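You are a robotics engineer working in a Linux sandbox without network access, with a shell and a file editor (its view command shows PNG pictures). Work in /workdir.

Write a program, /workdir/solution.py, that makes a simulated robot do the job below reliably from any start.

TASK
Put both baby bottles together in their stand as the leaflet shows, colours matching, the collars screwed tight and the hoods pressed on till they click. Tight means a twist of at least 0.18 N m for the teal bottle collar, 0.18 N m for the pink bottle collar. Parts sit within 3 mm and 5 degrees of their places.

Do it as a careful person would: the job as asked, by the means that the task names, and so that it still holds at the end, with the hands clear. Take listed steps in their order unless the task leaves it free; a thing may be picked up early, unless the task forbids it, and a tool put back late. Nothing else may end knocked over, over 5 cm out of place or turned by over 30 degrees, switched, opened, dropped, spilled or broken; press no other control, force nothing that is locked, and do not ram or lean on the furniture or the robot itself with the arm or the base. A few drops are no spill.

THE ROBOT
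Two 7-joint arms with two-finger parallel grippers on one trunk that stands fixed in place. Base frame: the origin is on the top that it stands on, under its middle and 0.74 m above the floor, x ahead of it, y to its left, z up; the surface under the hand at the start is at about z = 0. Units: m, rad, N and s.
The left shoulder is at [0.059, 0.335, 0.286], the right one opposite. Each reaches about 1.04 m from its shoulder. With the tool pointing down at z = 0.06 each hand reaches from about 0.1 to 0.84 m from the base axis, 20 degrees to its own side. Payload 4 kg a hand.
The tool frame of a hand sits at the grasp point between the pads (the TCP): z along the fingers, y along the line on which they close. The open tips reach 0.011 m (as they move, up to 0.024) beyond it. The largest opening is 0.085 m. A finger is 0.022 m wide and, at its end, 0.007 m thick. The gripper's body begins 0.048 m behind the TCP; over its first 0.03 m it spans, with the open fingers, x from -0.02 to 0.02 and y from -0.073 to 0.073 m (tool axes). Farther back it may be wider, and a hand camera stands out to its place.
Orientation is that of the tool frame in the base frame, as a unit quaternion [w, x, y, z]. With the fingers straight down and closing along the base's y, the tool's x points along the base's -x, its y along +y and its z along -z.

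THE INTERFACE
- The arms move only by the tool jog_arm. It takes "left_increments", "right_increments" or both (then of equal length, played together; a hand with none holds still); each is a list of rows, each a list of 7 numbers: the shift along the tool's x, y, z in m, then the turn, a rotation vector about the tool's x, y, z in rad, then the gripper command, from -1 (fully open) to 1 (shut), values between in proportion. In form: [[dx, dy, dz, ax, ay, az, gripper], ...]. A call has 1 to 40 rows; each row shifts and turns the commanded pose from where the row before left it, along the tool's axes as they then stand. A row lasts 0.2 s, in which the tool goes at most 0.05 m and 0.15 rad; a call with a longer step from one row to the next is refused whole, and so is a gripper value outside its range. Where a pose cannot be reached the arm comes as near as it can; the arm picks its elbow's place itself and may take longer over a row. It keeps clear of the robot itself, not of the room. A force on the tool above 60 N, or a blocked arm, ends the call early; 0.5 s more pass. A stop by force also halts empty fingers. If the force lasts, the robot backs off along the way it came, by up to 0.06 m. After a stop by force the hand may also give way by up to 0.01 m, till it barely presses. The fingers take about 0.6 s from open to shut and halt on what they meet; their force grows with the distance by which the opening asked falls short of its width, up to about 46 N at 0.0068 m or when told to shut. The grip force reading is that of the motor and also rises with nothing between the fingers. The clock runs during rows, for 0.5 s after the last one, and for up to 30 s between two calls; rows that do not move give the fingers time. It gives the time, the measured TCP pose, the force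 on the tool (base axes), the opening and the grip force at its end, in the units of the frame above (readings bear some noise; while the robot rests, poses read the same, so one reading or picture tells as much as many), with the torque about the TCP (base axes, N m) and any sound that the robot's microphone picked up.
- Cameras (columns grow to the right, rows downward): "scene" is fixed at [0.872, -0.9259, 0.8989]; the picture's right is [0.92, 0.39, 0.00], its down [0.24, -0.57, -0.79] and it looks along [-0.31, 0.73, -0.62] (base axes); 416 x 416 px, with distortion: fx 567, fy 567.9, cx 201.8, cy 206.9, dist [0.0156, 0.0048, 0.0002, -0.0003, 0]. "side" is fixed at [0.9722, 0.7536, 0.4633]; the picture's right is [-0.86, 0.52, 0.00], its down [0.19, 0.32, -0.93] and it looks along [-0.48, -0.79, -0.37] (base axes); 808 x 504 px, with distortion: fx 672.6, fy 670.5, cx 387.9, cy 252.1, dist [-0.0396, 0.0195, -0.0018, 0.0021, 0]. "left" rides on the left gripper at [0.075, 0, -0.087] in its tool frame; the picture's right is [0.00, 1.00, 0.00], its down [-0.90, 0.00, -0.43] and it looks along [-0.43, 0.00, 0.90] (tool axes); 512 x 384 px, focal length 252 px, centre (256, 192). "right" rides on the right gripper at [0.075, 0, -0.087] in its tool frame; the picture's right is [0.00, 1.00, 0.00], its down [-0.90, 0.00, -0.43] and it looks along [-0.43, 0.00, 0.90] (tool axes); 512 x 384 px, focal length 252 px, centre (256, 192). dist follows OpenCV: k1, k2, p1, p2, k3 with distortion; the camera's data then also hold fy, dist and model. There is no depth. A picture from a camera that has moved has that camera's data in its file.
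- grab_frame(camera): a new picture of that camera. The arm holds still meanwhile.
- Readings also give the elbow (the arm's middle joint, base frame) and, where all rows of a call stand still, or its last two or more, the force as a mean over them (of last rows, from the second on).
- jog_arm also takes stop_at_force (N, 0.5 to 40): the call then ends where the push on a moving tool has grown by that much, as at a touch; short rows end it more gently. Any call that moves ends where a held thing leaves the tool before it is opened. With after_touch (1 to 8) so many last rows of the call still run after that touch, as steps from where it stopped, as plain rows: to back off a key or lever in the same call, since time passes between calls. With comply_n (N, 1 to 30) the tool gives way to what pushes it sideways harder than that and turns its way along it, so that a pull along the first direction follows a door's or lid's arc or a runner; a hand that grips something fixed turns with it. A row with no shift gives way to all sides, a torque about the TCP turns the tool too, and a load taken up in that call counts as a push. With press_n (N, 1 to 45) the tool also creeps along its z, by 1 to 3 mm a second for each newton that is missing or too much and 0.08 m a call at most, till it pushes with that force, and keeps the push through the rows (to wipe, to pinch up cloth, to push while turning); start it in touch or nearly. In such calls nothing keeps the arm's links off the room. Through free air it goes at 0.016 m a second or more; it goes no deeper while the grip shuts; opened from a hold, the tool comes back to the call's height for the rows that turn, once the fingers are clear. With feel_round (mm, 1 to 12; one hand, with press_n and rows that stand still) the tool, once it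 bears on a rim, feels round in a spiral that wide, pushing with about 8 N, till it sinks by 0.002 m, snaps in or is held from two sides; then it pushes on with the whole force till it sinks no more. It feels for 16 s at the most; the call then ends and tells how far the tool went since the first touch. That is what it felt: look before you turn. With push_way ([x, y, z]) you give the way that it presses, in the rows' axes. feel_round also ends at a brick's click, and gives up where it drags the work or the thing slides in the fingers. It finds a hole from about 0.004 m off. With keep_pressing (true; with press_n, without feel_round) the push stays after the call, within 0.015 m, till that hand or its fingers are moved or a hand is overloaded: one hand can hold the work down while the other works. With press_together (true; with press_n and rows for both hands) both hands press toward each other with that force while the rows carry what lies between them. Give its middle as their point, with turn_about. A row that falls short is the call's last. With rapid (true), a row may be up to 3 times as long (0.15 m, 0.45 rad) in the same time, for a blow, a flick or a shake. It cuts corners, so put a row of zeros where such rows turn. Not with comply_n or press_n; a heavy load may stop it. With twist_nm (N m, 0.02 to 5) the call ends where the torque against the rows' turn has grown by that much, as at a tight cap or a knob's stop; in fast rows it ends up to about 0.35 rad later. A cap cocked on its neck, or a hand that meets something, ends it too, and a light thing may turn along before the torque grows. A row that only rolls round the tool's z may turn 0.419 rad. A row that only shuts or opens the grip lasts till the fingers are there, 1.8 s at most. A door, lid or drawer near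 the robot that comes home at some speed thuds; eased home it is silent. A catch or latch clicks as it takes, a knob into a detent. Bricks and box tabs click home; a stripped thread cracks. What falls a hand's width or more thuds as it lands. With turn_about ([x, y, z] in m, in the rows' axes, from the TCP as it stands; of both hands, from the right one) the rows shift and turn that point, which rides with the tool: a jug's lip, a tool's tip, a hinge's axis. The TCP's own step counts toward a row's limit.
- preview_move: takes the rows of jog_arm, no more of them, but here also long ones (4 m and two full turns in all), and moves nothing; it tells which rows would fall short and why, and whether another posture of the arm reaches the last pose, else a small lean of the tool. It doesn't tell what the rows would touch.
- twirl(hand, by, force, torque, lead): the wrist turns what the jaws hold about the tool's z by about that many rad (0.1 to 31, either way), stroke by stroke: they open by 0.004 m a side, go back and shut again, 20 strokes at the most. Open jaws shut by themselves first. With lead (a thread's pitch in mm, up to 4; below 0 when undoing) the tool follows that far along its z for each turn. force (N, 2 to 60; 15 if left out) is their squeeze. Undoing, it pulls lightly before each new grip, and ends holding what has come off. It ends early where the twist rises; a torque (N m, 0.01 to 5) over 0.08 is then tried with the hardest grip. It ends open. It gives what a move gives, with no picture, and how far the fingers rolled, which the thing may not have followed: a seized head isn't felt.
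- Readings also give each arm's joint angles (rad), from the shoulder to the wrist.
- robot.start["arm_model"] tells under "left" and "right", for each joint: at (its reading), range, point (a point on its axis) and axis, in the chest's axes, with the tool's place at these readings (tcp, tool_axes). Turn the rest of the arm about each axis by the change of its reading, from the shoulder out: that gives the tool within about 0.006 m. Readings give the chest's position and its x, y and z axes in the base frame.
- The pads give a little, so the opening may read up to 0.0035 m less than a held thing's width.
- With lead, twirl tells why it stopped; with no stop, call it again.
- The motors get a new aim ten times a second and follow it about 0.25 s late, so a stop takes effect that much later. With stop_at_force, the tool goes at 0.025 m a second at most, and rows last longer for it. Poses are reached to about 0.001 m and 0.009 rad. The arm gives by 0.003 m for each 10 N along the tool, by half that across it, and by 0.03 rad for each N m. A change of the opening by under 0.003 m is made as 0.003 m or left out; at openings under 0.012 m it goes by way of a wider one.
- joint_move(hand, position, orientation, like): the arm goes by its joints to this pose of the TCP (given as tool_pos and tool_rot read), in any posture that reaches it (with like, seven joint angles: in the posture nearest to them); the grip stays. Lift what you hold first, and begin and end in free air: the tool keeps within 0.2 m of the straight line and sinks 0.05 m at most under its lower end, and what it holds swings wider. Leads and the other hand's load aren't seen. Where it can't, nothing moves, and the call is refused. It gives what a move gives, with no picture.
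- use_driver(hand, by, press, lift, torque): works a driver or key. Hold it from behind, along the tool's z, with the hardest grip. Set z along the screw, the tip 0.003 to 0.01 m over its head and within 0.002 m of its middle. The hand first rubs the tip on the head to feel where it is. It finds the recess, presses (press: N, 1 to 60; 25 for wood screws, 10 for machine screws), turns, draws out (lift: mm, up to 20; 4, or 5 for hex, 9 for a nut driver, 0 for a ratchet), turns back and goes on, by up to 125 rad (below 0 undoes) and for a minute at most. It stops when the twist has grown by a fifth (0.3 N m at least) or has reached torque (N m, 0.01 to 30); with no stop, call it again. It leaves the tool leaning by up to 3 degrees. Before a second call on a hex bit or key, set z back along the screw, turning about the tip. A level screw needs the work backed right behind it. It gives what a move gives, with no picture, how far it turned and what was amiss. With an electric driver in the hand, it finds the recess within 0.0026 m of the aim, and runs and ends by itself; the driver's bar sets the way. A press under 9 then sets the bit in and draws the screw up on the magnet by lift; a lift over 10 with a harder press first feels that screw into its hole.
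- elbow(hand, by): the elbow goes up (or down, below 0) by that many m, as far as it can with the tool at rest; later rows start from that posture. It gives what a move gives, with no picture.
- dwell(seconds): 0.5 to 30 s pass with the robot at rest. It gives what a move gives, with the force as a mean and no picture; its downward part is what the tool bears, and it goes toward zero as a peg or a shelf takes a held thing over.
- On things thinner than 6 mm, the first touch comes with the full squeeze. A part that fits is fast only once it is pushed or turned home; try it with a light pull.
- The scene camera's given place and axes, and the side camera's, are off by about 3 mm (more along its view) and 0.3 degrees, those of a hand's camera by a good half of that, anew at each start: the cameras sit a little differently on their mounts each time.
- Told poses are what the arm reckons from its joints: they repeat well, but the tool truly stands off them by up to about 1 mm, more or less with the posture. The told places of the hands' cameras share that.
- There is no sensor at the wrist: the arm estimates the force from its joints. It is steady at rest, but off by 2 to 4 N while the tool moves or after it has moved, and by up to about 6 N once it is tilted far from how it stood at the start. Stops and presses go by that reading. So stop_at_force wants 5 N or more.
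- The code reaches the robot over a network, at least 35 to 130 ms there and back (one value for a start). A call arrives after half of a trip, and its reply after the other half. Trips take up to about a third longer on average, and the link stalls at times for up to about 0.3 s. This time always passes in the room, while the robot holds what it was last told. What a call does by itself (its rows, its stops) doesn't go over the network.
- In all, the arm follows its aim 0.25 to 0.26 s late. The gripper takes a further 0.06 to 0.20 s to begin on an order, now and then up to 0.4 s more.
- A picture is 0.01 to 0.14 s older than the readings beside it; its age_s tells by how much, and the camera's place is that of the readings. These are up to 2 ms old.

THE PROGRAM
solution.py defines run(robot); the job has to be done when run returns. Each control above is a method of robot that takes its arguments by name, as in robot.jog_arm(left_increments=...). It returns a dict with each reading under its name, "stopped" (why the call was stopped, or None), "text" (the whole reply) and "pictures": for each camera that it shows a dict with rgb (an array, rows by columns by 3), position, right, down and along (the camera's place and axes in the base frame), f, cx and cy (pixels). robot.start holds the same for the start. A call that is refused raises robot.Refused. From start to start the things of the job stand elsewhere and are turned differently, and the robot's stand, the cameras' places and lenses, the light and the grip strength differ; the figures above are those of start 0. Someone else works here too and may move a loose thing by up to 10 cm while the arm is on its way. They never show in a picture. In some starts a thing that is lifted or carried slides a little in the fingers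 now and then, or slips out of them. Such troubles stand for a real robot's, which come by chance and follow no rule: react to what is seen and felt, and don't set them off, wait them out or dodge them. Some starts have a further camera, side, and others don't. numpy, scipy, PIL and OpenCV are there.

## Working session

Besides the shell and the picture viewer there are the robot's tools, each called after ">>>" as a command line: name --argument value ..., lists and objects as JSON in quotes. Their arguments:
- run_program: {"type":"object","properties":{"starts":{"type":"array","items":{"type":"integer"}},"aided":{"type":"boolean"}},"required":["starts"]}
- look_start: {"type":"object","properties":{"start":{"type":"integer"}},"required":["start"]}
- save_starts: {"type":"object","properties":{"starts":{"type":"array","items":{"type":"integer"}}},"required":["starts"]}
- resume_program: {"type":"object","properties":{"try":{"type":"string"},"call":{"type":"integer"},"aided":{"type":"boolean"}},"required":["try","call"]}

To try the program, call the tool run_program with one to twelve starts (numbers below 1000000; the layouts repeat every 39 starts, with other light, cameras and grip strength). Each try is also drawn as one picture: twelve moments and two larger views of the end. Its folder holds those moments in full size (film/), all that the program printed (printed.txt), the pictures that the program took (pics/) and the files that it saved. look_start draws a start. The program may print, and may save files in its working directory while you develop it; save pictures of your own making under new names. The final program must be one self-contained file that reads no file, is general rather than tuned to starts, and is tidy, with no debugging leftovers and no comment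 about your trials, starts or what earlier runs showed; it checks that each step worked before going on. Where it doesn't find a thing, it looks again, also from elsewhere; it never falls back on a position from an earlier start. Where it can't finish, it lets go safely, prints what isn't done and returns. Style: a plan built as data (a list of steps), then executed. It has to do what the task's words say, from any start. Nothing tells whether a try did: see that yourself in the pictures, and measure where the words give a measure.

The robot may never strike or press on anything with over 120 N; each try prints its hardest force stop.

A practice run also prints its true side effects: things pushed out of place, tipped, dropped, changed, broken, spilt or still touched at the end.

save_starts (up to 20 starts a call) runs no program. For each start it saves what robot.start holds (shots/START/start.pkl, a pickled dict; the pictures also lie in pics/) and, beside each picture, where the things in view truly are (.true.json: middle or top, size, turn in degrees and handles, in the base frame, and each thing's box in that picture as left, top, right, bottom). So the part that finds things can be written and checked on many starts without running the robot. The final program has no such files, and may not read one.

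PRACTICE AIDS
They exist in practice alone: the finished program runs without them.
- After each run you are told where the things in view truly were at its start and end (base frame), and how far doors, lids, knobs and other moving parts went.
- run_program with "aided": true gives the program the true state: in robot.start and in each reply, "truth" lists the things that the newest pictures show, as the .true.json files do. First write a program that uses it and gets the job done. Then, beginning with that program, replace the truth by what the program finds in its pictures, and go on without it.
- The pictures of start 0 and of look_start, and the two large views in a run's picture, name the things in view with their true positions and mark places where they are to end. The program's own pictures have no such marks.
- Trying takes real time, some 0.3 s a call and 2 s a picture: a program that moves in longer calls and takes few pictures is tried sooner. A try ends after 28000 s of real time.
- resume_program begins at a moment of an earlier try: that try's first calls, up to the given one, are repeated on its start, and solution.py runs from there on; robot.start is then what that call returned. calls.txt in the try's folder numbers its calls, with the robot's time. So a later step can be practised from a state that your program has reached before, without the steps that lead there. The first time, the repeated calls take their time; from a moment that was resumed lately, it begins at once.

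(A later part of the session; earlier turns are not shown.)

```bash
cd /workdir && cat src/h_planner.py
```

```text
# ---------------------------------------------------------------- planning moves

CAMERA = frame((0.075, 0, -0.087), np.array([(0, 1, 0), (-0.9, 0, -0.43), (-0.43, 0, 0.9)]).T)
FIELD = np.array([1.0, 0.75])
SAFE_FLOOR = 0.115
STANDOFF, LIFT, PARTING = 0.055, 0.075, 0.14
PLAY = 0.02
SLANTS = np.radians([0, 12, -12, 24, -24, 36, -36, 46, -46, 56, -56])
STEEP_SLANTS = np.radians(np.arange(60, 301, 15))
YAWS = np.radians(np.arange(0, 360, 15))
HANDOVER_COST = 1.3
MEETING_SPOTS = np.array(list(product((0.42, 0.5, 0.58), (-0.18, 0, 0.18), (0.2, 0.27))))
ELBOW_ROOM = np.vstack([circle(*ring) for ring in ((25, 20), (45, 25), (65, 60), (85, 100))])
# Ways to straddle a part: the play between it and the open fingers, an offset, and a cost.
STRADDLES = ((PLAY, 0, 0), (0.012, 0, 0.3), (PLAY, 0.007, 0.4), (PLAY, -0.007, 0.4),
             (0.012, 0.004, 0.7), (0.012, -0.004, 0.7), (0.007, 0, 0.9))


@dataclass(eq=False)
class Hold:
    """A tool's pose in a part's frame, the part's width there, and a cost."""
    pose: np.ndarray
    girth: float
    cost: float


@dataclass
class Move:
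    """Where an arm is to work, how it holds the part there, and the path to near it."""
    arm: Arm
    pose: np.ndarray
    hold: Hold = None
    opening: float = FULL_OPENING
    path: list = None


def cheapest_first(options):
    """The choices out of (cost, choice) pairs that have a finite cost, in order of it."""
    return [choice for cost, choice in sorted(options, key=lambda pair: pair[0]) if cost < np.inf]


def spun(pose, yaw):
    return pose @ frame(rotation=turn(UP * yaw))


def hold_at(part, height, slant, tip, girth, cost):
    """A hold with a point of the pads, given from their tip, on the part's axis; if it fits."""
    pose = tool_pose(UP * height, 0, [0, slant, 0]) @ frame(np.subtract(tip, UP * reach(girth)))
    palm = carry(part.pose @ pose, lattice(finger_slabs(0)[-1], 0.01))
    return [Hold(pose, girth, cost)] if part.gap(palm).min() > 0.002 else []


def top_holds(part):
    """Holds from which a part can be stood up; the pads' lower corner keeps its height."""
    grip = GRIPS[part.kind]
    for (rank, tips), slant in product(enumerate(grip.tips), SLANTS):
        sine, cosine = np.sin(slant), np.cos(slant)
        aside, back = 0.006 * sine, 0.003 + 0.009 * sine ** 2
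        height = tips + (0.011 - abs(aside)) * abs(sine) + back * cosine
        yield from hold_at(part, height, slant, (aside, 0, back), grip.width,
                           0.15 * rank + 0.3 * bool(slant) + slant ** 2)


def side_holds(part):
    """Holds from the side or from below, after which a part has to change hands."""
    for (rank, (height, girth)), slant in product(enumerate(GRIPS[part.kind].waists), STEEP_SLANTS):
        for depth, cost in ((0.008, 0), (0.004, 0.2)):
            yield from hold_at(part, height, slant, (0, 0, depth), girth, 0.15 * rank + cost)


def upright_tool(seat, foot, yaw):
    """The tool's pose that stands a part, held at seat, upright on a given foot."""
    lean = swing(tool_pose(foot, yaw)[:3, :3] @ seat[:3, 2], UP)
    pose = tool_pose(foot, yaw, lean)
    return shifted(pose, -pose[:3, :3] @ seat[:3, 3])


def easy_yaw(arm, point):
    """The yaw that leaves the wrist's last joint near the middle of its range."""
    x, y, _ = point - arm.shoulder
    return np.arctan2(y, x) + np.pi


def strain(arm, pose, most_lean=1.25):
    """A cost for an awkward tool pose; endless where the wrist is out of the arm's range."""
    stretch = np.linalg.norm(backed(pose, 0.31)[:3, 3] - arm.shoulder)
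    if not 0.27 < stretch < 0.715 or -pose[2, 2] < np.cos(most_lean):
        return np.inf
    yaw, lean = yaw_and_lean(pose)
    nearby = np.linalg.norm((arm.pose - pose)[:2, 3]) < 0.16
    turns = np.abs(wrapped(yaw - np.array([easy_yaw(arm, pose[:3, 3]), arm.yaw])))
    return turns @ [0.1, 0.15 * nearby] + lean @ lean + 10 * max(stretch - 0.68, 0)


def aimed(point, ray, distance, rotation):
    """A tool pose whose camera has a point at a distance along a ray, given in the tool's axes."""
    return frame(point - rotation @ (CAMERA[:3, 3] + unit(ray) * distance), rotation)


def sight_margin(pose, balls, point):
    """The angle by which a hand's camera sees a point clear of its fingers, load and borders."""
    ray = unit(carry(inverse(pose @ CAMERA), point))
    near = carry(inverse(CAMERA), balls[balls[:, 2] > -0.06, :3])
    nearest = np.arccos((near @ ray / np.linalg.norm(near, axis=1)).max())
    return min(nearest, *(np.arctan(FIELD) - np.arctan2(np.abs(ray[:2]), ray[2])))


def swept(pose, girth, distance):
    """Points of a hand that opens from a part and draws back."""
    stages = [(girth, 0)] + [(girth + PLAY, back) for back in np.linspace(0, distance, 4)]
    return np.vstack([carry(backed(pose, back), hand_balls(width)[:, :3])
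                      for width, back in stages])


class Planner:
    """Finds tool poses and paths that an arm can reach and that are clear of the scene."""

    def __init__(self, rig, scene):
        self.rig, self.scene = rig, scene

    @staticmethod
    def balls(arm):
        """Balls that cover a hand and its load, in the tool's frame."""
        if not arm.load:
            return hand_balls(max(arm.width, arm.asked))
        points = carry(arm.seat, np.vstack(arm.load.solids)[::3])
        return np.vstack([hand_balls(arm.width), np.c_[points, np.full(len(points), 0.002)]])

    def gap(self, points, arm=None, without=None):
        """How far points are from the scene and, if they are an arm's, from the other arm."""
        gaps = self.scene.gap(points, without)
        if arm is None:
            return gaps
        other = self.rig.other(arm)
        hand = carry(other.pose, [(0.02, 0, z) for z in (-0.24, -0.17, -0.1, -0.03)])
        balls = np.vstack([other.chain.link_balls(other.joints), np.c_[hand, np.full(4, 0.09)]])
        distances = cdist(points.reshape(-1, 3), balls[:, :3]) - balls[:, 3]
        return np.minimum(gaps, distances.min(axis=1).reshape(gaps.shape))

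    def room(self, poses, balls, arm=None, without=None):
        """The least room that balls in the tool's frame have in any of some poses."""
        points = np.array([carry(pose, balls[:, :3]) for pose in poses])
        return (self.gap(points, arm, without) - balls[:, 3]).min()

    def room_in_clutter(self, poses, balls):
        points = np.array([carry(pose, balls[:, :3]) for pose in poses])
        return (self.scene.clutter_gap(points) - balls[:, 3]).min()

    def crowding(self, poses, balls, without):
        """A cost for working close to things, to clutter or to the boards; endless in touch."""
        if self.room(poses[:1], balls[::4], without=without) < -0.002:
            return np.inf
        room, clutter = self.room(poses, balls, without=without), self.room_in_clutter(poses, balls)
        low = max(BOARD_TOP + 0.003 - carry(poses[0], balls[:, :3])[:, 2].min(), 0)
        return (np.inf if room < -0.002 else
                40 * max(0.012 - room, 0) + np.clip(80 * (0.008 - clutter), 0, 1.5) + 30 * low)

    def can_follow(self, arm, path):
        trail = arm.chain.follow(arm.joints, path)
        if trail is None:
            return False
        links = np.vstack([arm.chain.link_balls(joints)[3:] for joints in trail[::2] + trail[-1:]])
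        return self.gap(links[:, :3], arm).min() > FAR - 1e-6

    @staticmethod
    def waypoints(arm, goal, balls):
        """Ways to a goal: straight, over things, by the shoulder, or first out of a tight spot."""
        def raised(pose, floor):
            return shifted(pose, UP * max(floor - carry(pose, balls[:, :3])[:, 2].min(), 0))

        start = arm.pose
        step = inverse(start) @ goal
        if np.linalg.norm(step[:3, 3]) < 0.12 and np.trace(step[:3, :3]) > 2.9:
            yield [start], [goal]
        for floor in (SAFE_FLOOR, 0.18, 0.29):
            yield [start, raised(start, floor)], [raised(goal, floor), goal]
        for floor, end, ends in product((0.18, 0.29), (start, goal), (SAFE_FLOOR, 0.0)):
            spot = arm.shoulder + 0.42 * unit((end[:3, 3] - arm.shoulder) * [1, 1, 0])
            hubs = [raised(tool_pose(spot * [1, 1, 0], yaw_and_lean(pose)[0]), floor)
                    for pose in (start, goal)]
            yield [start, raised(start, ends), hubs[0]], [hubs[1], raised(goal, ends), goal]
        for away in (backed(start, 0.08), shifted(start, [0, 0.1 * arm.outward, 0.02])):
            yield [start, away, raised(away, SAFE_FLOOR)], [raised(goal, SAFE_FLOOR), goal]

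    def route(self, arm, goal, onward=()):
        """A clear path to a goal, after which the arm can go onward; or None."""
        balls, ends = self.balls(arm), [arm.pose, goal]
        wanted = min(0.015, self.room(ends, balls, arm) - 0.002)
        wanted_in_clutter = min(0.005, self.room_in_clutter(ends, balls) - 0.005)
        for outward, inward in self.waypoints(arm, goal, balls):
            for across in sorted((glide(outward[-1], inward[0], n) for n in (0, 1, -1)), key=len):
                path = through(outward) + across + through(inward)
                if (self.can_follow(arm, path + list(onward))
                        and self.room(path, balls, arm) > wanted
                        and self.room_in_clutter(path, balls) > wanted_in_clutter):
                    return path
        return None

    def first_route(self, arm, goals):
        """A path to the first of some goals that is clear and within reach; or None."""
        balls = self.balls(arm)
        for goal in goals:
            if strain(arm, goal) < np.inf and self.room([goal], balls, arm) > 0.012:
                path = self.route(arm, goal)
                if path:
                    return path
        return None

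    def reach_any(self, arm, goals, purpose):
        path = self.first_route(arm, goals)
        if not path:
            raise Setback(f"the {arm.side} arm has no way to {purpose}")
        return path

    def viewpoint(self, arm, point, yaw, side, nearest):
        """A path to where the camera sees a point from one side, past the fingers."""
        outward, points = unit(np.cross(-UP, point - arm.shoulder)), self.balls(arm)[:, :3]
        goals = [aimed(point, (-0.15, 0.42 * side, 1), nearest + farther,
                       tool_pose(point, yaw + turned, outward * lean)[:3, :3])
                 for lean, turned, farther in product((0, 0.4, -0.4, 0.7),
                                                      (0, 0.8, -0.8, 1.6, -1.6, np.pi),
                                                      (0, 0.04, 0.08, 0.13, 0.2))]
        high = [goal for goal in goals if carry(goal, points)[:, 2].min() > SAFE_FLOOR]
        return self.reach_any(arm, high, "look")

    def vantage(self, arm, point):
        """A path to where the camera sees the other hand's load from the side; or None."""
        ray, closing, options = (-0.16, 0, 1), self.rig.other(arm).pose[:3, 1], []
        bearings = np.linspace(-1.2, 1.2, 7)
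        for bearing, yaw, distance in product(bearings, YAWS[::3], (0.26, 0.32, 0.39)):
            sight = unit([np.sin(bearing), -np.cos(bearing) * arm.outward, -0.62])
            upright = tool_pose(point, yaw)[:3, :3]
            goal = aimed(point, ray, distance, turn(swing(upright @ ray, sight)) @ upright)
            cost = 0.3 * abs(bearing) - 1.5 * abs(sight @ closing) + 6 * distance
            options.append((cost + strain(arm, goal), goal))
        return self.first_route(arm, cheapest_first(options))

    def threshold(self, arm, pose, top):
        """A path to where a part hangs beside its place, with the top of its stack in view."""
        seat, balls, options = SEATS[arm.load.kind], self.balls(arm), []
        hover = shifted(pose, UP * (max(seat.clear, SAFE_FLOOR) - seat.home))
        for spoke, distance, rise in product(SPOKES[::2], (0.085, 0.11), (0, 0.03)):
            goal = shifted(hover, spoke * distance + UP * rise)
            cost = (self.scene.hazard(arm.load.middle_at(goal @ arm.seat)) + strain(arm, goal)
                    + 8 * max(0.22 - sight_margin(goal, balls, top), 0)
                    + 3 * (np.linalg.norm((goal - arm.pose)[:3, 3]) + distance + rise))
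            options.append((cost, goal))
        return self.reach_any(arm, cheapest_first(options), "come near the stand")

    def stand_back(self, arm):
        """Take an arm out to its own side, high over the table."""
        if arm.pose[1, 3] * arm.outward < 0.44 or arm.pose[2, 3] < 0.3:
            spots = [np.array([ahead, 0.46 * arm.outward, 0.34]) for ahead in (0.44, 0.3)]
            goals = [tool_pose(spot, easy_yaw(arm, spot) + yaw)
                     for spot, yaw in product(spots, (0, 1, -1, 2, -2, np.pi))]
            arm.move(self.reach_any(arm, goals, "stand back"))
            arm.square_up()

    def engage(self, arm):
        """Get the other arm out of this one's way."""
        self.stand_back(self.rig.other(arm))
        return arm

    def grasp(self, part, arms):
        """The best grasp of a part from which it can get to its place; or None.

        Each check takes longer than the one before, so only the cheapest option gets its next.
        """
        options, onward_costs = [], {}
        holds = [(hold, 0) for hold in top_holds(part)]
        holds += [(hold, HANDOVER_COST) for hold in side_holds(part)]
        for (hold, extra), yaw, (rank, arm) in product(holds, YAWS, enumerate(arms)):
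            pose = spun(part.pose, yaw) @ hold.pose
            cost = hold.cost + extra + 0.6 * rank + strain(arm, pose)
            for play, offset, worse in STRADDLES if cost < np.inf else ():
                move = Move(arm, shifted(pose, pose[:3, 1] * offset), hold, hold.girth + play)
                options.append((cost + worse, len(options), "crowding", extra, move))
        heapq.heapify(options)
        while options and options[0][0] < np.inf:
            cost, index, pending, extra, move = heapq.heappop(options)
            arm, pose, hold = move.arm, move.pose, move.hold
            if pending == "crowding":
                cost += self.grasp_crowding(part, move)
                heapq.heappush(options, (cost, index, "sequel", extra, move))
            elif pending == "sequel":
                if (arm, hold) not in onward_costs:
                    onward_costs[arm, hold] = self.sequel_cost(arm, part, hold)
                cost += onward_costs[arm, hold] - extra
                heapq.heappush(options, (cost, index, "route", 0, move))
            else:
                start = backed(pose, STANDOFF)
                move.path = self.route(arm, start, through([start, pose, shifted(pose, UP * LIFT)]))
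                if move.path:
                    return move
        return None

    def grasp_crowding(self, part, move):
        pose, wide = move.pose, hand_balls(move.opening)
        if carry(pose, wide[:, :3])[:, 2].min() < min(part.lowest_at(part.pose), BOARD_TOP) + 0.002:
            return np.inf
        cost = self.crowding([pose] + glide(pose, backed(pose, STANDOFF), stride=0.02), wide, part)
        shut = hand_balls(move.hold.girth)
        return cost if cost < np.inf and self.room([pose], shut, without=part) > -0.002 else np.inf

    def sequel_cost(self, arm, part, hold):
        """What it takes to get a part to its place once it is held like this."""
        seat = inverse(hold.pose)
        if self.placements(arm, part, seat, self.scene.place_of(part)):
            return 0
        return HANDOVER_COST if any(self.handovers(arm, part, hold)) else np.inf

    def pushes(self, part):
        """Lines along which a fingertip pushes a part into the open: cost, start and end."""
        body, floor = carry(part.pose, np.vstack(part.solids)[::3]), part.lowest_at(part.pose)
        bulk = part.bulk_at(part.pose) * [1, 1, 0]
        for way, length in product(SPOKES[::2], (0.035, 0.065, 0.1)):
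            rooms = [self.scene.gap(body + way * far + UP * 0.004, part).min()
                     for far in np.linspace(0, length, 6)]
            goal = bulk + way * length
            if min(rooms) > min(rooms[0], 0.002) - 0.002 and self.scene.clutter_gap(goal) > 0.04:
                offsets = (body - bulk) @ np.c_[way, np.cross(UP, way)]
                behind = offsets[np.abs(offsets[:, 1]) < 0.02, 0].min() - 0.013
                tip = bulk + way * behind + UP * max(floor + 0.004, BOARD_TOP + 0.003)
                cramped = np.mean(self.scene.gap(goal + ELBOW_ROOM, part) < 0.012)
                yield 8 * cramped + 5 * length, tip - way * 0.008, tip + way * length

    def nudge(self, part, arm):
        """How to push a part that can't be gripped: a move to the start, and the end."""
        balls, options = hand_balls(0.0), []
        leans = [np.zeros(3), *SPOKES[::6] * 0.3, *SPOKES[::6] * 0.6]
        for (cost, start, end), yaw, lean in product(self.pushes(part), YAWS[::2], leans):
            tip = start + UP * 0.01 * np.linalg.norm(lean)
            pose = backed(tool_pose(tip, yaw, lean), reach(0.0))
            options.append((cost + strain(arm, pose), (pose, shifted(pose, end - start))))
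        for pose, end in cheapest_first(options):
            above = shifted(pose, UP * STANDOFF)
            if (self.room([pose, end], balls[::5], without=part) > 0
                    and self.room(glide(above, pose, stride=0.02), balls) > 0
                    and self.room(glide(pose, end, stride=0.02), balls, without=part) > 0):
                path = self.route(arm, above, through([above, pose, end, shifted(end, UP * LIFT)]))
                if path:
                    return Move(arm, pose, opening=0.0, path=path), end
        raise Setback(f"there is no way to get at the {part.name}")

    def lift(self, arm):
        """A path up for a part just gripped; a lying one first comes clear of what it touches."""
        balls, best = self.balls(arm), (-np.inf, None)
        lying = abs(arm.load.pose[2, 2]) < 0.8
        for shift in [np.zeros(3)] + list(SPOKES[::3] * 0.02 + UP * 0.006) * bool(lying):
            aside = shifted(arm.pose, shift + UP * 0.004)
            path = glide(aside, shifted(aside, UP * LIFT), stride=0.02)
            merit = min(self.room([aside] + path, balls), 0.004) - 0.05 * np.linalg.norm(shift)
            best = max(best, (merit, [aside] + path), key=lambda option: option[0])
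        return best[1]

    def placements(self, arm, part, seat, place):
        """Tool poses that stand a part in a place with room to let go, the best first."""
        wide, options = hand_balls(GRIPS[part.kind].width + PLAY), []
        rise = UP * (SEATS[part.kind].clear - SEATS[part.kind].home)
        for yaw in YAWS if -seat[2, 2] > np.cos(max(SLANTS) + 0.15) else ():
            pose = upright_tool(seat, place[:3, 3], yaw)
            cost = max(strain(arm, pose), strain(arm, shifted(pose, rise)))
            if cost < np.inf:
                poses = [pose, shifted(pose, rise / 2), backed(pose, 0.03)]
                options.append((cost + self.crowding(poses, wide, part), pose))
        return cheapest_first(options)

    def placement(self, arm, place):
        """How to bring a held part to a place, with a path to where it hangs clear; or None."""
        seat = SEATS[arm.load.kind]
        for pose in self.placements(arm, arm.load, arm.seat, place):
            start = shifted(pose, UP * (seat.clear - seat.home))
            path = self.route(arm, start, through([start, pose, backed(pose, STANDOFF)]))
            if path:
                return Move(arm, pose, path=path)
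        return None

    def approach(self, arm, pose):
        """A path to where a hand can go straight on to a part that the other one holds."""
        start = backed(pose, PARTING)
        return self.route(arm, start, glide(start, pose))

    def handovers(self, giver, part, hold):
        """Pairs of a pose in which to offer a part, and the hold that the other hand takes."""
        taker, place = self.rig.other(giver), self.scene.place_of(part)
        giving = cKDTree(swept(hold.pose, hold.girth, 0.06))
        for top in sorted(top_holds(part), key=lambda top: top.cost):
            takes = [Hold(spun(np.eye(4), yaw) @ top.pose, top.girth, top.cost) for yaw in YAWS]
            rooms = [min(giving.query(swept(take.pose, take.girth, 0.06),
                                      distance_upper_bound=0.02)[0].min(), 0.02) for take in takes]
            if max(rooms) > 0.009 and self.placements(taker, part, inverse(top.pose), place):
                takes = [take for take, room in zip(takes, rooms) if room > max(rooms) - 0.001]
                yield from islice(self.meetings(giver, part, hold, takes), 16)

    def meetings(self, giver, part, hold, takes):
        """Poses in mid-air where both arms are at ease with a part between them."""
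        taker, middle = self.rig.other(giver), carry(inverse(hold.pose), UP * part.height / 2)
        spots = [(self.scene.hazard(spot) + 2 * spot[2] + np.linalg.norm(spot - part.middle), spot)
                 for spot in MEETING_SPOTS]
        for spot in cheapest_first(spots):
            options = []
            for lean, yaw, take in product((0, 0.4, 0.8, 1.2, 1.5), YAWS, takes):
                pose = tool_pose((0, 0, 0), yaw, [-lean * giver.outward, 0, 0])
                pose = shifted(pose, spot - carry(pose, middle))
                other = pose @ inverse(hold.pose) @ take.pose
                if other[1, 2] * giver.outward > -0.1:
                    cost = strain(giver, pose, 1.6) + strain(taker, other, 1.6)
                    options.append((cost, (pose, other, take)))
            for pose, other, take in cheapest_first(options)[:3]:
                points = np.vstack([swept(pose, hold.girth, PARTING),
                                    swept(other, take.girth, PARTING)])[::3]
                if points[:, 2].min() > SAFE_FLOOR and self.scene.gap(points, part).min() > 0.025:
                    yield pose, take
```

```bash
cd /workdir && cat src/j_job.py
```

```text
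# ---------------------------------------------------------------- the job

ATTEMPTS = 10
SCREW_GRIP_HEIGHT = 0.0365
COLLAR_CROWN = 0.047
MOST_STROKES = 7
SCREW_PRESS = 32
SCREW_STROKE = 4.4
TIGHT_TWIST = 0.22


@dataclass(frozen=True)
class Step:
    """One thing to do to one part, and the state that the part is in once it is done."""
    action: str
    kind: str
    hue: str
    outcome: str

    def __str__(self):
        return f"{self.action.replace('_', ' ')} the {self.hue} {self.kind}"


PUTTING_IN = [("set_in", "set"), ("check", "seated")]
LEAFLET = (
    ("bottle", PUTTING_IN),
    ("vent", PUTTING_IN),
    ("nipple", PUTTING_IN),
    ("collar", PUTTING_IN + [("screw_tight", "fastened")]),
    ("hood", PUTTING_IN + [("press_on", "fastened")]),
)
PLAN = [Step(action, kind, hue, outcome)
        for kind, actions in LEAFLET for hue in HUES for action, outcome in actions]


class Worker:
    """Carries out the steps of the plan."""

    def __init__(self, robot):
        self.rig, self.scene = Rig(robot), Scene()
        self.planner = Planner(self.rig, self.scene)
        self.eyes = Eyes(self.rig, self.scene, self.planner)
        self.engage = self.planner.engage
        self.origins, self.jolted = {}, set()

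    def set_in(self, part):
        if part.state != "held":
            self.empty_hands()
        if part.state == "lost":
            self.find(part)
        if part.state == "loose":
            arm = self.pick_up(part)
            if self.scene.is_on_neck(part):
                self.let_in(arm, self.scene.place_of(part), arm.yaw, 0.015)
            else:
                arm.move(self.planner.lift(arm))
        for arm in self.rig.loaded_arms():
            for below in self.scene.stack(part.hue)[-1:]:
                if below in self.jolted and below.state == "seated":
                    self.check(below)
            if not self.planner.placement(self.engage(arm), self.scene.place_of(part)):
                arm = self.engage(self.hand_over(arm))
            self.set_down(arm, part)

    def find(self, thing):
        spot = thing.middle_at(self.scene.place_of(thing) if thing.pose is None else thing.pose)
        self.eyes.find(thing, spot)

    def check(self, part):
        arm = min(self.rig.arms, key=lambda arm: np.linalg.norm(arm.pose[:3, 3] - part.middle))
        views = self.eyes.look_round(self.engage(arm), part.middle, arm.yaw)
        self.eyes.confirm(self.scene.stand, views)
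        self.jolted.discard(part)
        if not self.eyes.is_seated(part, views):
            raise Setback(f"the {part.name} doesn't sit in its place")

    def pick_up(self, part):
        """Look closely at a loose part and grip it; returns the arm that holds it."""
        eyes, arms = self.eyes, self.rig.arms_for(part.middle)
        self.engage(arms[0])
        move = self.plan_grasp(part, arms)
        arm = self.engage(move.arm)
        arm.asked = FULL_OPENING
        views = eyes.look_round(arm, part.middle, yaw_and_lean(move.pose)[0])
        eyes.confirm(part, views)
        for _ in range(3):
            move, before = self.plan_grasp(part, [arm]), part.pose
            arm.asked = move.opening
            arm.move(move.path)
            views.append(eyes.look(arm))
            eyes.confirm(part, views)
            sway, middle = swing(before[:3, 2], part.pose[:3, 2]), part.middle_at(before)
            if np.linalg.norm(sway) < 0.1 and np.linalg.norm(part.middle - middle) < 0.005:
                break
        else:
            raise Setback(f"the {part.name} can't be made out")
        pose = frame(part.middle, turn(sway)) @ frame(-middle) @ move.pose
        self.origins.setdefault(part, part.pose)
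        self.close_on(arm, part, pose, move.hold)
        return arm

    def plan_grasp(self, part, arms):
        """A way to grip a part; one that has fallen into a tight spot is pushed out of it."""
        move = self.planner.grasp(part, arms)
        if move:
            return move
        if part.is_holstered(part.pose):
            raise Setback(f"there is no way to take the {part.name}")
        move, end = self.planner.nudge(part, arms[0])
        arm, push = move.arm, end[:3, 3] - move.pose[:3, 3]
        arm.asked = move.opening
        arm.move(move.path)
        part.pose, part.state = shifted(part.pose, push), "lost"
        if arm.feel_towards(move.pose) < 0.004:
            arm.feel_towards(end)
        clear = shifted(arm.pose, UP * 0.004 - unit(push) * 0.006)
        arm.move(through([arm.pose, clear, shifted(clear, UP * LIFT)]))
        raise Setback(f"the {part.name} had to be pushed into the open")

    def close_on(self, arm, part, pose, hold):
        """Bring the open fingers round a part, and grip it."""
        arm.move(glide(arm.pose, backed(pose, STANDOFF)))
        if arm.feel_towards(pose, stride=0.005) > 0.003:
            tips = [(0, side * (arm.width / 2 + 0.005), reach(arm.width)) for side in (1, -1)]
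            self.scene.bumps += [(x, y, 0.008, z) for x, y, z in carry(arm.pose, tips)]
            raise Setback(f"the fingers met something beside the {part.name}")
        if not arm.grip(part, hold.girth, force=6.5 if part.state == "held" else 2.0):
            raise Setback(f"the fingers met no {part.name}")
        miss = inverse(arm.pose) @ pose
        miss[1, 3] = 0
        arm.take(part, miss @ inverse(hold.pose))

    def hand_over(self, giver):
        """Pass a part to the other hand, which takes it from above."""
        part, taker, planner = giver.load, self.rig.other(giver), self.planner
        for pose, hold in planner.handovers(giver, part, Hold(inverse(giver.seat), giver.girth, 0)):
            path = planner.route(giver, pose, glide(pose, backed(pose, PARTING)))
            if path and planner.approach(taker, pose @ giver.seat @ hold.pose):
                break
        else:
            raise Setback(f"there is no way to hand the {part.name} over")
        giver.move(path)
        seat = giver.seat
        self.eyes.inspect_load(giver, part.middle)
        if giver.seat is not seat:
            raise Setback(f"the {part.name} has slid in the fingers")
        path = planner.approach(taker, part.pose @ hold.pose)
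        if not path:
            raise Setback(f"the {taker.side} arm has no way to the {part.name}")
        taker.asked = hold.girth + PLAY
        taker.move(path)
        self.close_on(taker, part, part.pose @ hold.pose, hold)
        giver.load = None
        self.draw_back(giver, PARTING)
        return taker

    def set_down(self, arm, part):
        scene, eyes, seat = self.scene, self.eyes, SEATS[part.kind]
        place = scene.place_of(part)
        top = place[:3, 3] + UP * (seat.clear - seat.home - 0.015)
        arm.move(self.planner.threshold(arm, self.way_to(arm, place).pose, top))
        offset = eyes.sight_stack(part.hue, eyes.inspect_load(arm, top))
        place = shifted(scene.place_of(part), offset)
        self.let_in(arm, place, self.bring_over(self.engage(arm), place), seat.clear - seat.home)

    def let_in(self, arm, place, yaw, height):
        """Lower a held part into its place from some height, and let go once it is down."""
        part, seat = arm.load, SEATS[arm.load.kind]
        hover = self.lower_onto(arm, place, yaw, height)
        if seat.release < part.pose[2, 3] < seat.clear - 0.004:
            arm.feel_round()
        if part.pose[2, 3] > seat.release:
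            arm.move(glide(arm.pose, hover))
            raise Setback(f"the {part.name} doesn't go in")
        arm.unload("set").pose = self.scene.place_of(part)
        self.draw_back(arm, STANDOFF)

    def empty_hands(self):
        """Stand any held part near where it first was, or else lay it back as it was taken."""
        for arm in self.rig.loaded_arms():
            part, place = arm.load, self.scene.free_place(arm.load, self.origins[arm.load])
            if self.planner.placement(self.engage(arm), place):
                self.lower_onto(arm, place, self.bring_over(arm, place), 0.03)
            else:
                above = [shifted(arm.taken_at, UP * rise) for rise in (0.04, 0.06, 0.09)]
                arm.move(self.planner.reach_any(arm, above, f"lay the {part.name} down"))
                arm.feel_towards(arm.taken_at, stride=0.003)
            self.scene.put(arm.unload("loose"), part.pose)
            self.draw_back(arm, STANDOFF)

    def way_to(self, arm, place):
        move = self.planner.placement(arm, place)
        if not move:
            raise Setback(f"there is no way to set the {arm.load.name} down")
        return move

    def bring_over(self, arm, place):
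        """Bring a held part to where it hangs clear over a place; returns the tool's yaw."""
        move = self.way_to(arm, place)
        arm.move(move.path)
        return yaw_and_lean(move.pose)[0]

    @staticmethod
    def lower_onto(arm, place, yaw, height):
        """Lower a held part onto a place till it touches; returns the tool's pose above it."""
        pose = upright_tool(arm.seat, place[:3, 3], yaw)
        hover = shifted(pose, UP * height)
        arm.move(glide(arm.pose, hover, stride=0.015))
        arm.feel_towards(shifted(pose, -UP * 0.003), stride=0.003)
        return hover

    @staticmethod
    def draw_back(arm, distance):
        arm.open_to(arm.girth + PLAY)
        arm.move(glide(arm.pose, backed(arm.pose, distance), stride=0.02))

    def stack_top(self, part):
        """The arm that is to work on a seated part, and the point on its axis at its foot."""
        self.empty_hands()
        arm = self.engage(self.rig.arms_for(part.middle)[0])
        views = self.eyes.look_round(arm, part.middle, easy_yaw(arm, part.middle))
        offset = self.eyes.sight_stack(part.hue, views)
        return arm, self.scene.place_of(part)[:3, 3] + offset

    def hover_over(self, arm, point, height):
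        """Bring the upright tool over a point; returns its pose at that point."""
        goals = [tool_pose(point + UP * height, arm.yaw + yaw) for yaw in (0, 1, -1, 2, -2, np.pi)]
        arm.move(self.planner.reach_any(arm, goals, "reach over the stand"))
        return tool_pose(point, arm.yaw)

    def screw_tight(self, collar):
        """Turn the collar while pressing on it, so that the bottle stays put till it is tight."""
        arm, foot = self.stack_top(collar)
        arm.asked, press = GRIPS["collar"].width + PLAY, SCREW_PRESS
        spot = self.hover_over(arm, foot + UP * (SCREW_GRIP_HEIGHT + 0.001), 0.06)[:3, 3]
        for _ in range(MOST_STROKES):
            way = np.sign(arm.chain.forward(arm.joints)[2][6] @ arm.pose[:3, 2])
            arm.move(rolled(arm.pose, -way * arm.joints[6] - SCREW_STROKE / 2, 0.17))
            self.grip_crown(arm, tool_pose(spot, arm.yaw))
            spot[2], sunk, twist = self.stroke(arm, press)
            arm.move(glide(arm.pose, tool_pose(spot + UP * 0.025, arm.yaw)))
            if sunk < 0.0006 and spot[2] < TIGHT_COLLAR + SCREW_GRIP_HEIGHT + 0.003:
                if twist > TIGHT_TWIST:
                    collar.state = "fastened"
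                    collar.pose = self.scene.place_of(collar)
                    break
                press = min(press + 5, 42)
        arm.move(glide(arm.pose, backed(arm.pose, 0.045)))
        if collar.state != "fastened":
            raise Setback(f"the {collar.name} doesn't come tight")

    @staticmethod
    def grip_crown(arm, pose):
        """Grip the narrow top of a collar, with the fingertips just over its shoulder."""
        for _ in range(5):
            arm.move(glide(arm.pose, backed(pose, 0.01)))
            arm.feel_towards(pose)
            arm.open_to(COLLAR_CROWN - 0.009)
            gripping = arm.is_gripping()
            if gripping and abs(arm.width - COLLAR_CROWN) < 0.004:
                return
            too_low = arm.width > COLLAR_CROWN
            arm.open_to(GRIPS["collar"].width + PLAY)
            pose = backed(pose, 0.002 if too_low else -0.003)
        raise Setback("the fingers missed the collar")

    @staticmethod
    def stroke(arm, press):
        """One turn of the wrist; returns the height reached, its late descent, and the twist."""
        twists, heights = [], []
        for _ in range(4):
            arm.press(rolled(arm.pose, SCREW_STROKE / 4, 0.11), press)
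            twists.append(arm.reading("wrist_torque")[2])
            heights.append(arm.pose[2, 3])
        arm.ease_off()
        arm.open_to(GRIPS["collar"].width + PLAY)
        twist = np.mean(twists[1:]) - arm.reading("wrist_torque")[2]
        return heights[-1] + 0.001, heights[0] - heights[-1], twist

    def press_on(self, hood):
        """Press the hood's crown with shut fingertips till it clicks."""
        arm, foot = self.stack_top(hood)
        arm.asked = 0.0
        pose = self.hover_over(arm, foot + UP * (hood.height + reach(0.0)), 0.03)
        arm.feel_towards(backed(pose, -0.005), stride=0.003)
        for force in (20, 30, 38, 45):
            arm.press([arm.pose] * 8, force)
            if "snap" in self.rig.reply["text"]:
                hood.state = "fastened"
                break
        arm.ease_off()
        arm.move(glide(arm.pose, backed(pose, 0.03)))
        arm.asked = FULL_OPENING
        if hood.state != "fastened":
            hood.state = "set"
            raise Setback(f"the {hood.name} didn't click")

    def recover(self):
        """After a setback, doubt what sits loosely near a hand, and draw low hands back up."""
        for part, arm in product(self.scene.located(), self.rig.arms):
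            if part.state == "seated" and np.linalg.norm(arm.pose[:3, 3] - part.middle) < 0.15:
                self.jolted.add(part)
        for arm in self.rig.arms:
            with suppress(Setback):
                arm.play([arm.pose])
            if not arm.load:
                arm.open_to(max(arm.width + 0.01, 0.06))
            if arm.pose[2, 3] < 0.22:
                clear = backed(arm.pose, 0.0 if arm.load else 0.04)
                above = shifted(clear, UP * 0.06)
                arm.play(glide(arm.pose, clear, stride=0.02) + glide(clear, above))

    def attempt(self, action, *arguments):
        """Try something, and recover if it fails; returns whether it worked."""
        try:
            action(*arguments)
            return True
        except Setback as setback:
            print(f"setback: {setback}")
            with suppress(Setback):
                self.recover()
            return False

    def insist(self, action, *arguments):
        return any(self.attempt(action, *arguments) for _ in range(3))

    def take(self, step, afresh):
        """Take one step; afresh, a part that is still held is first put down to be taken anew."""
        if afresh:
            self.attempt(self.empty_hands)
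        if self.scene.stand.state == "lost":
            self.find(self.scene.stand)
        getattr(self, step.action)(self.scene.parts[step.kind, step.hue])

    def open_steps(self, plan):
        return [step for step in plan
                if not self.scene.parts[step.kind, step.hue].has_reached(step.outcome)]

    def carry_out(self, plan):
        """Always take the first open step; give a bottle up when a step of it keeps failing."""
        failures = Counter()
        while steps := self.open_steps(plan):
            step = steps[0]
            failures[step] += not self.attempt(self.take, step, failures[step] % 3 == 2)
            if failures[step] == ATTEMPTS:
                plan = [other for other in plan if other.hue != step.hue]

    def finish(self):
        """Put down whatever is still held, and take both hands out of the way."""
        self.insist(self.empty_hands)
        for arm in self.rig.arms:
            self.insist(self.planner.stand_back, arm)


def run(robot):
    worker = Worker(robot)
    if worker.insist(worker.eyes.survey):
        worker.carry_out(PLAN)
    worker.finish()
    undone = [str(step) for step in worker.open_steps(PLAN)]
    print("not done: " + "; ".join(undone) if undone else "done: both bottles are put together")
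```

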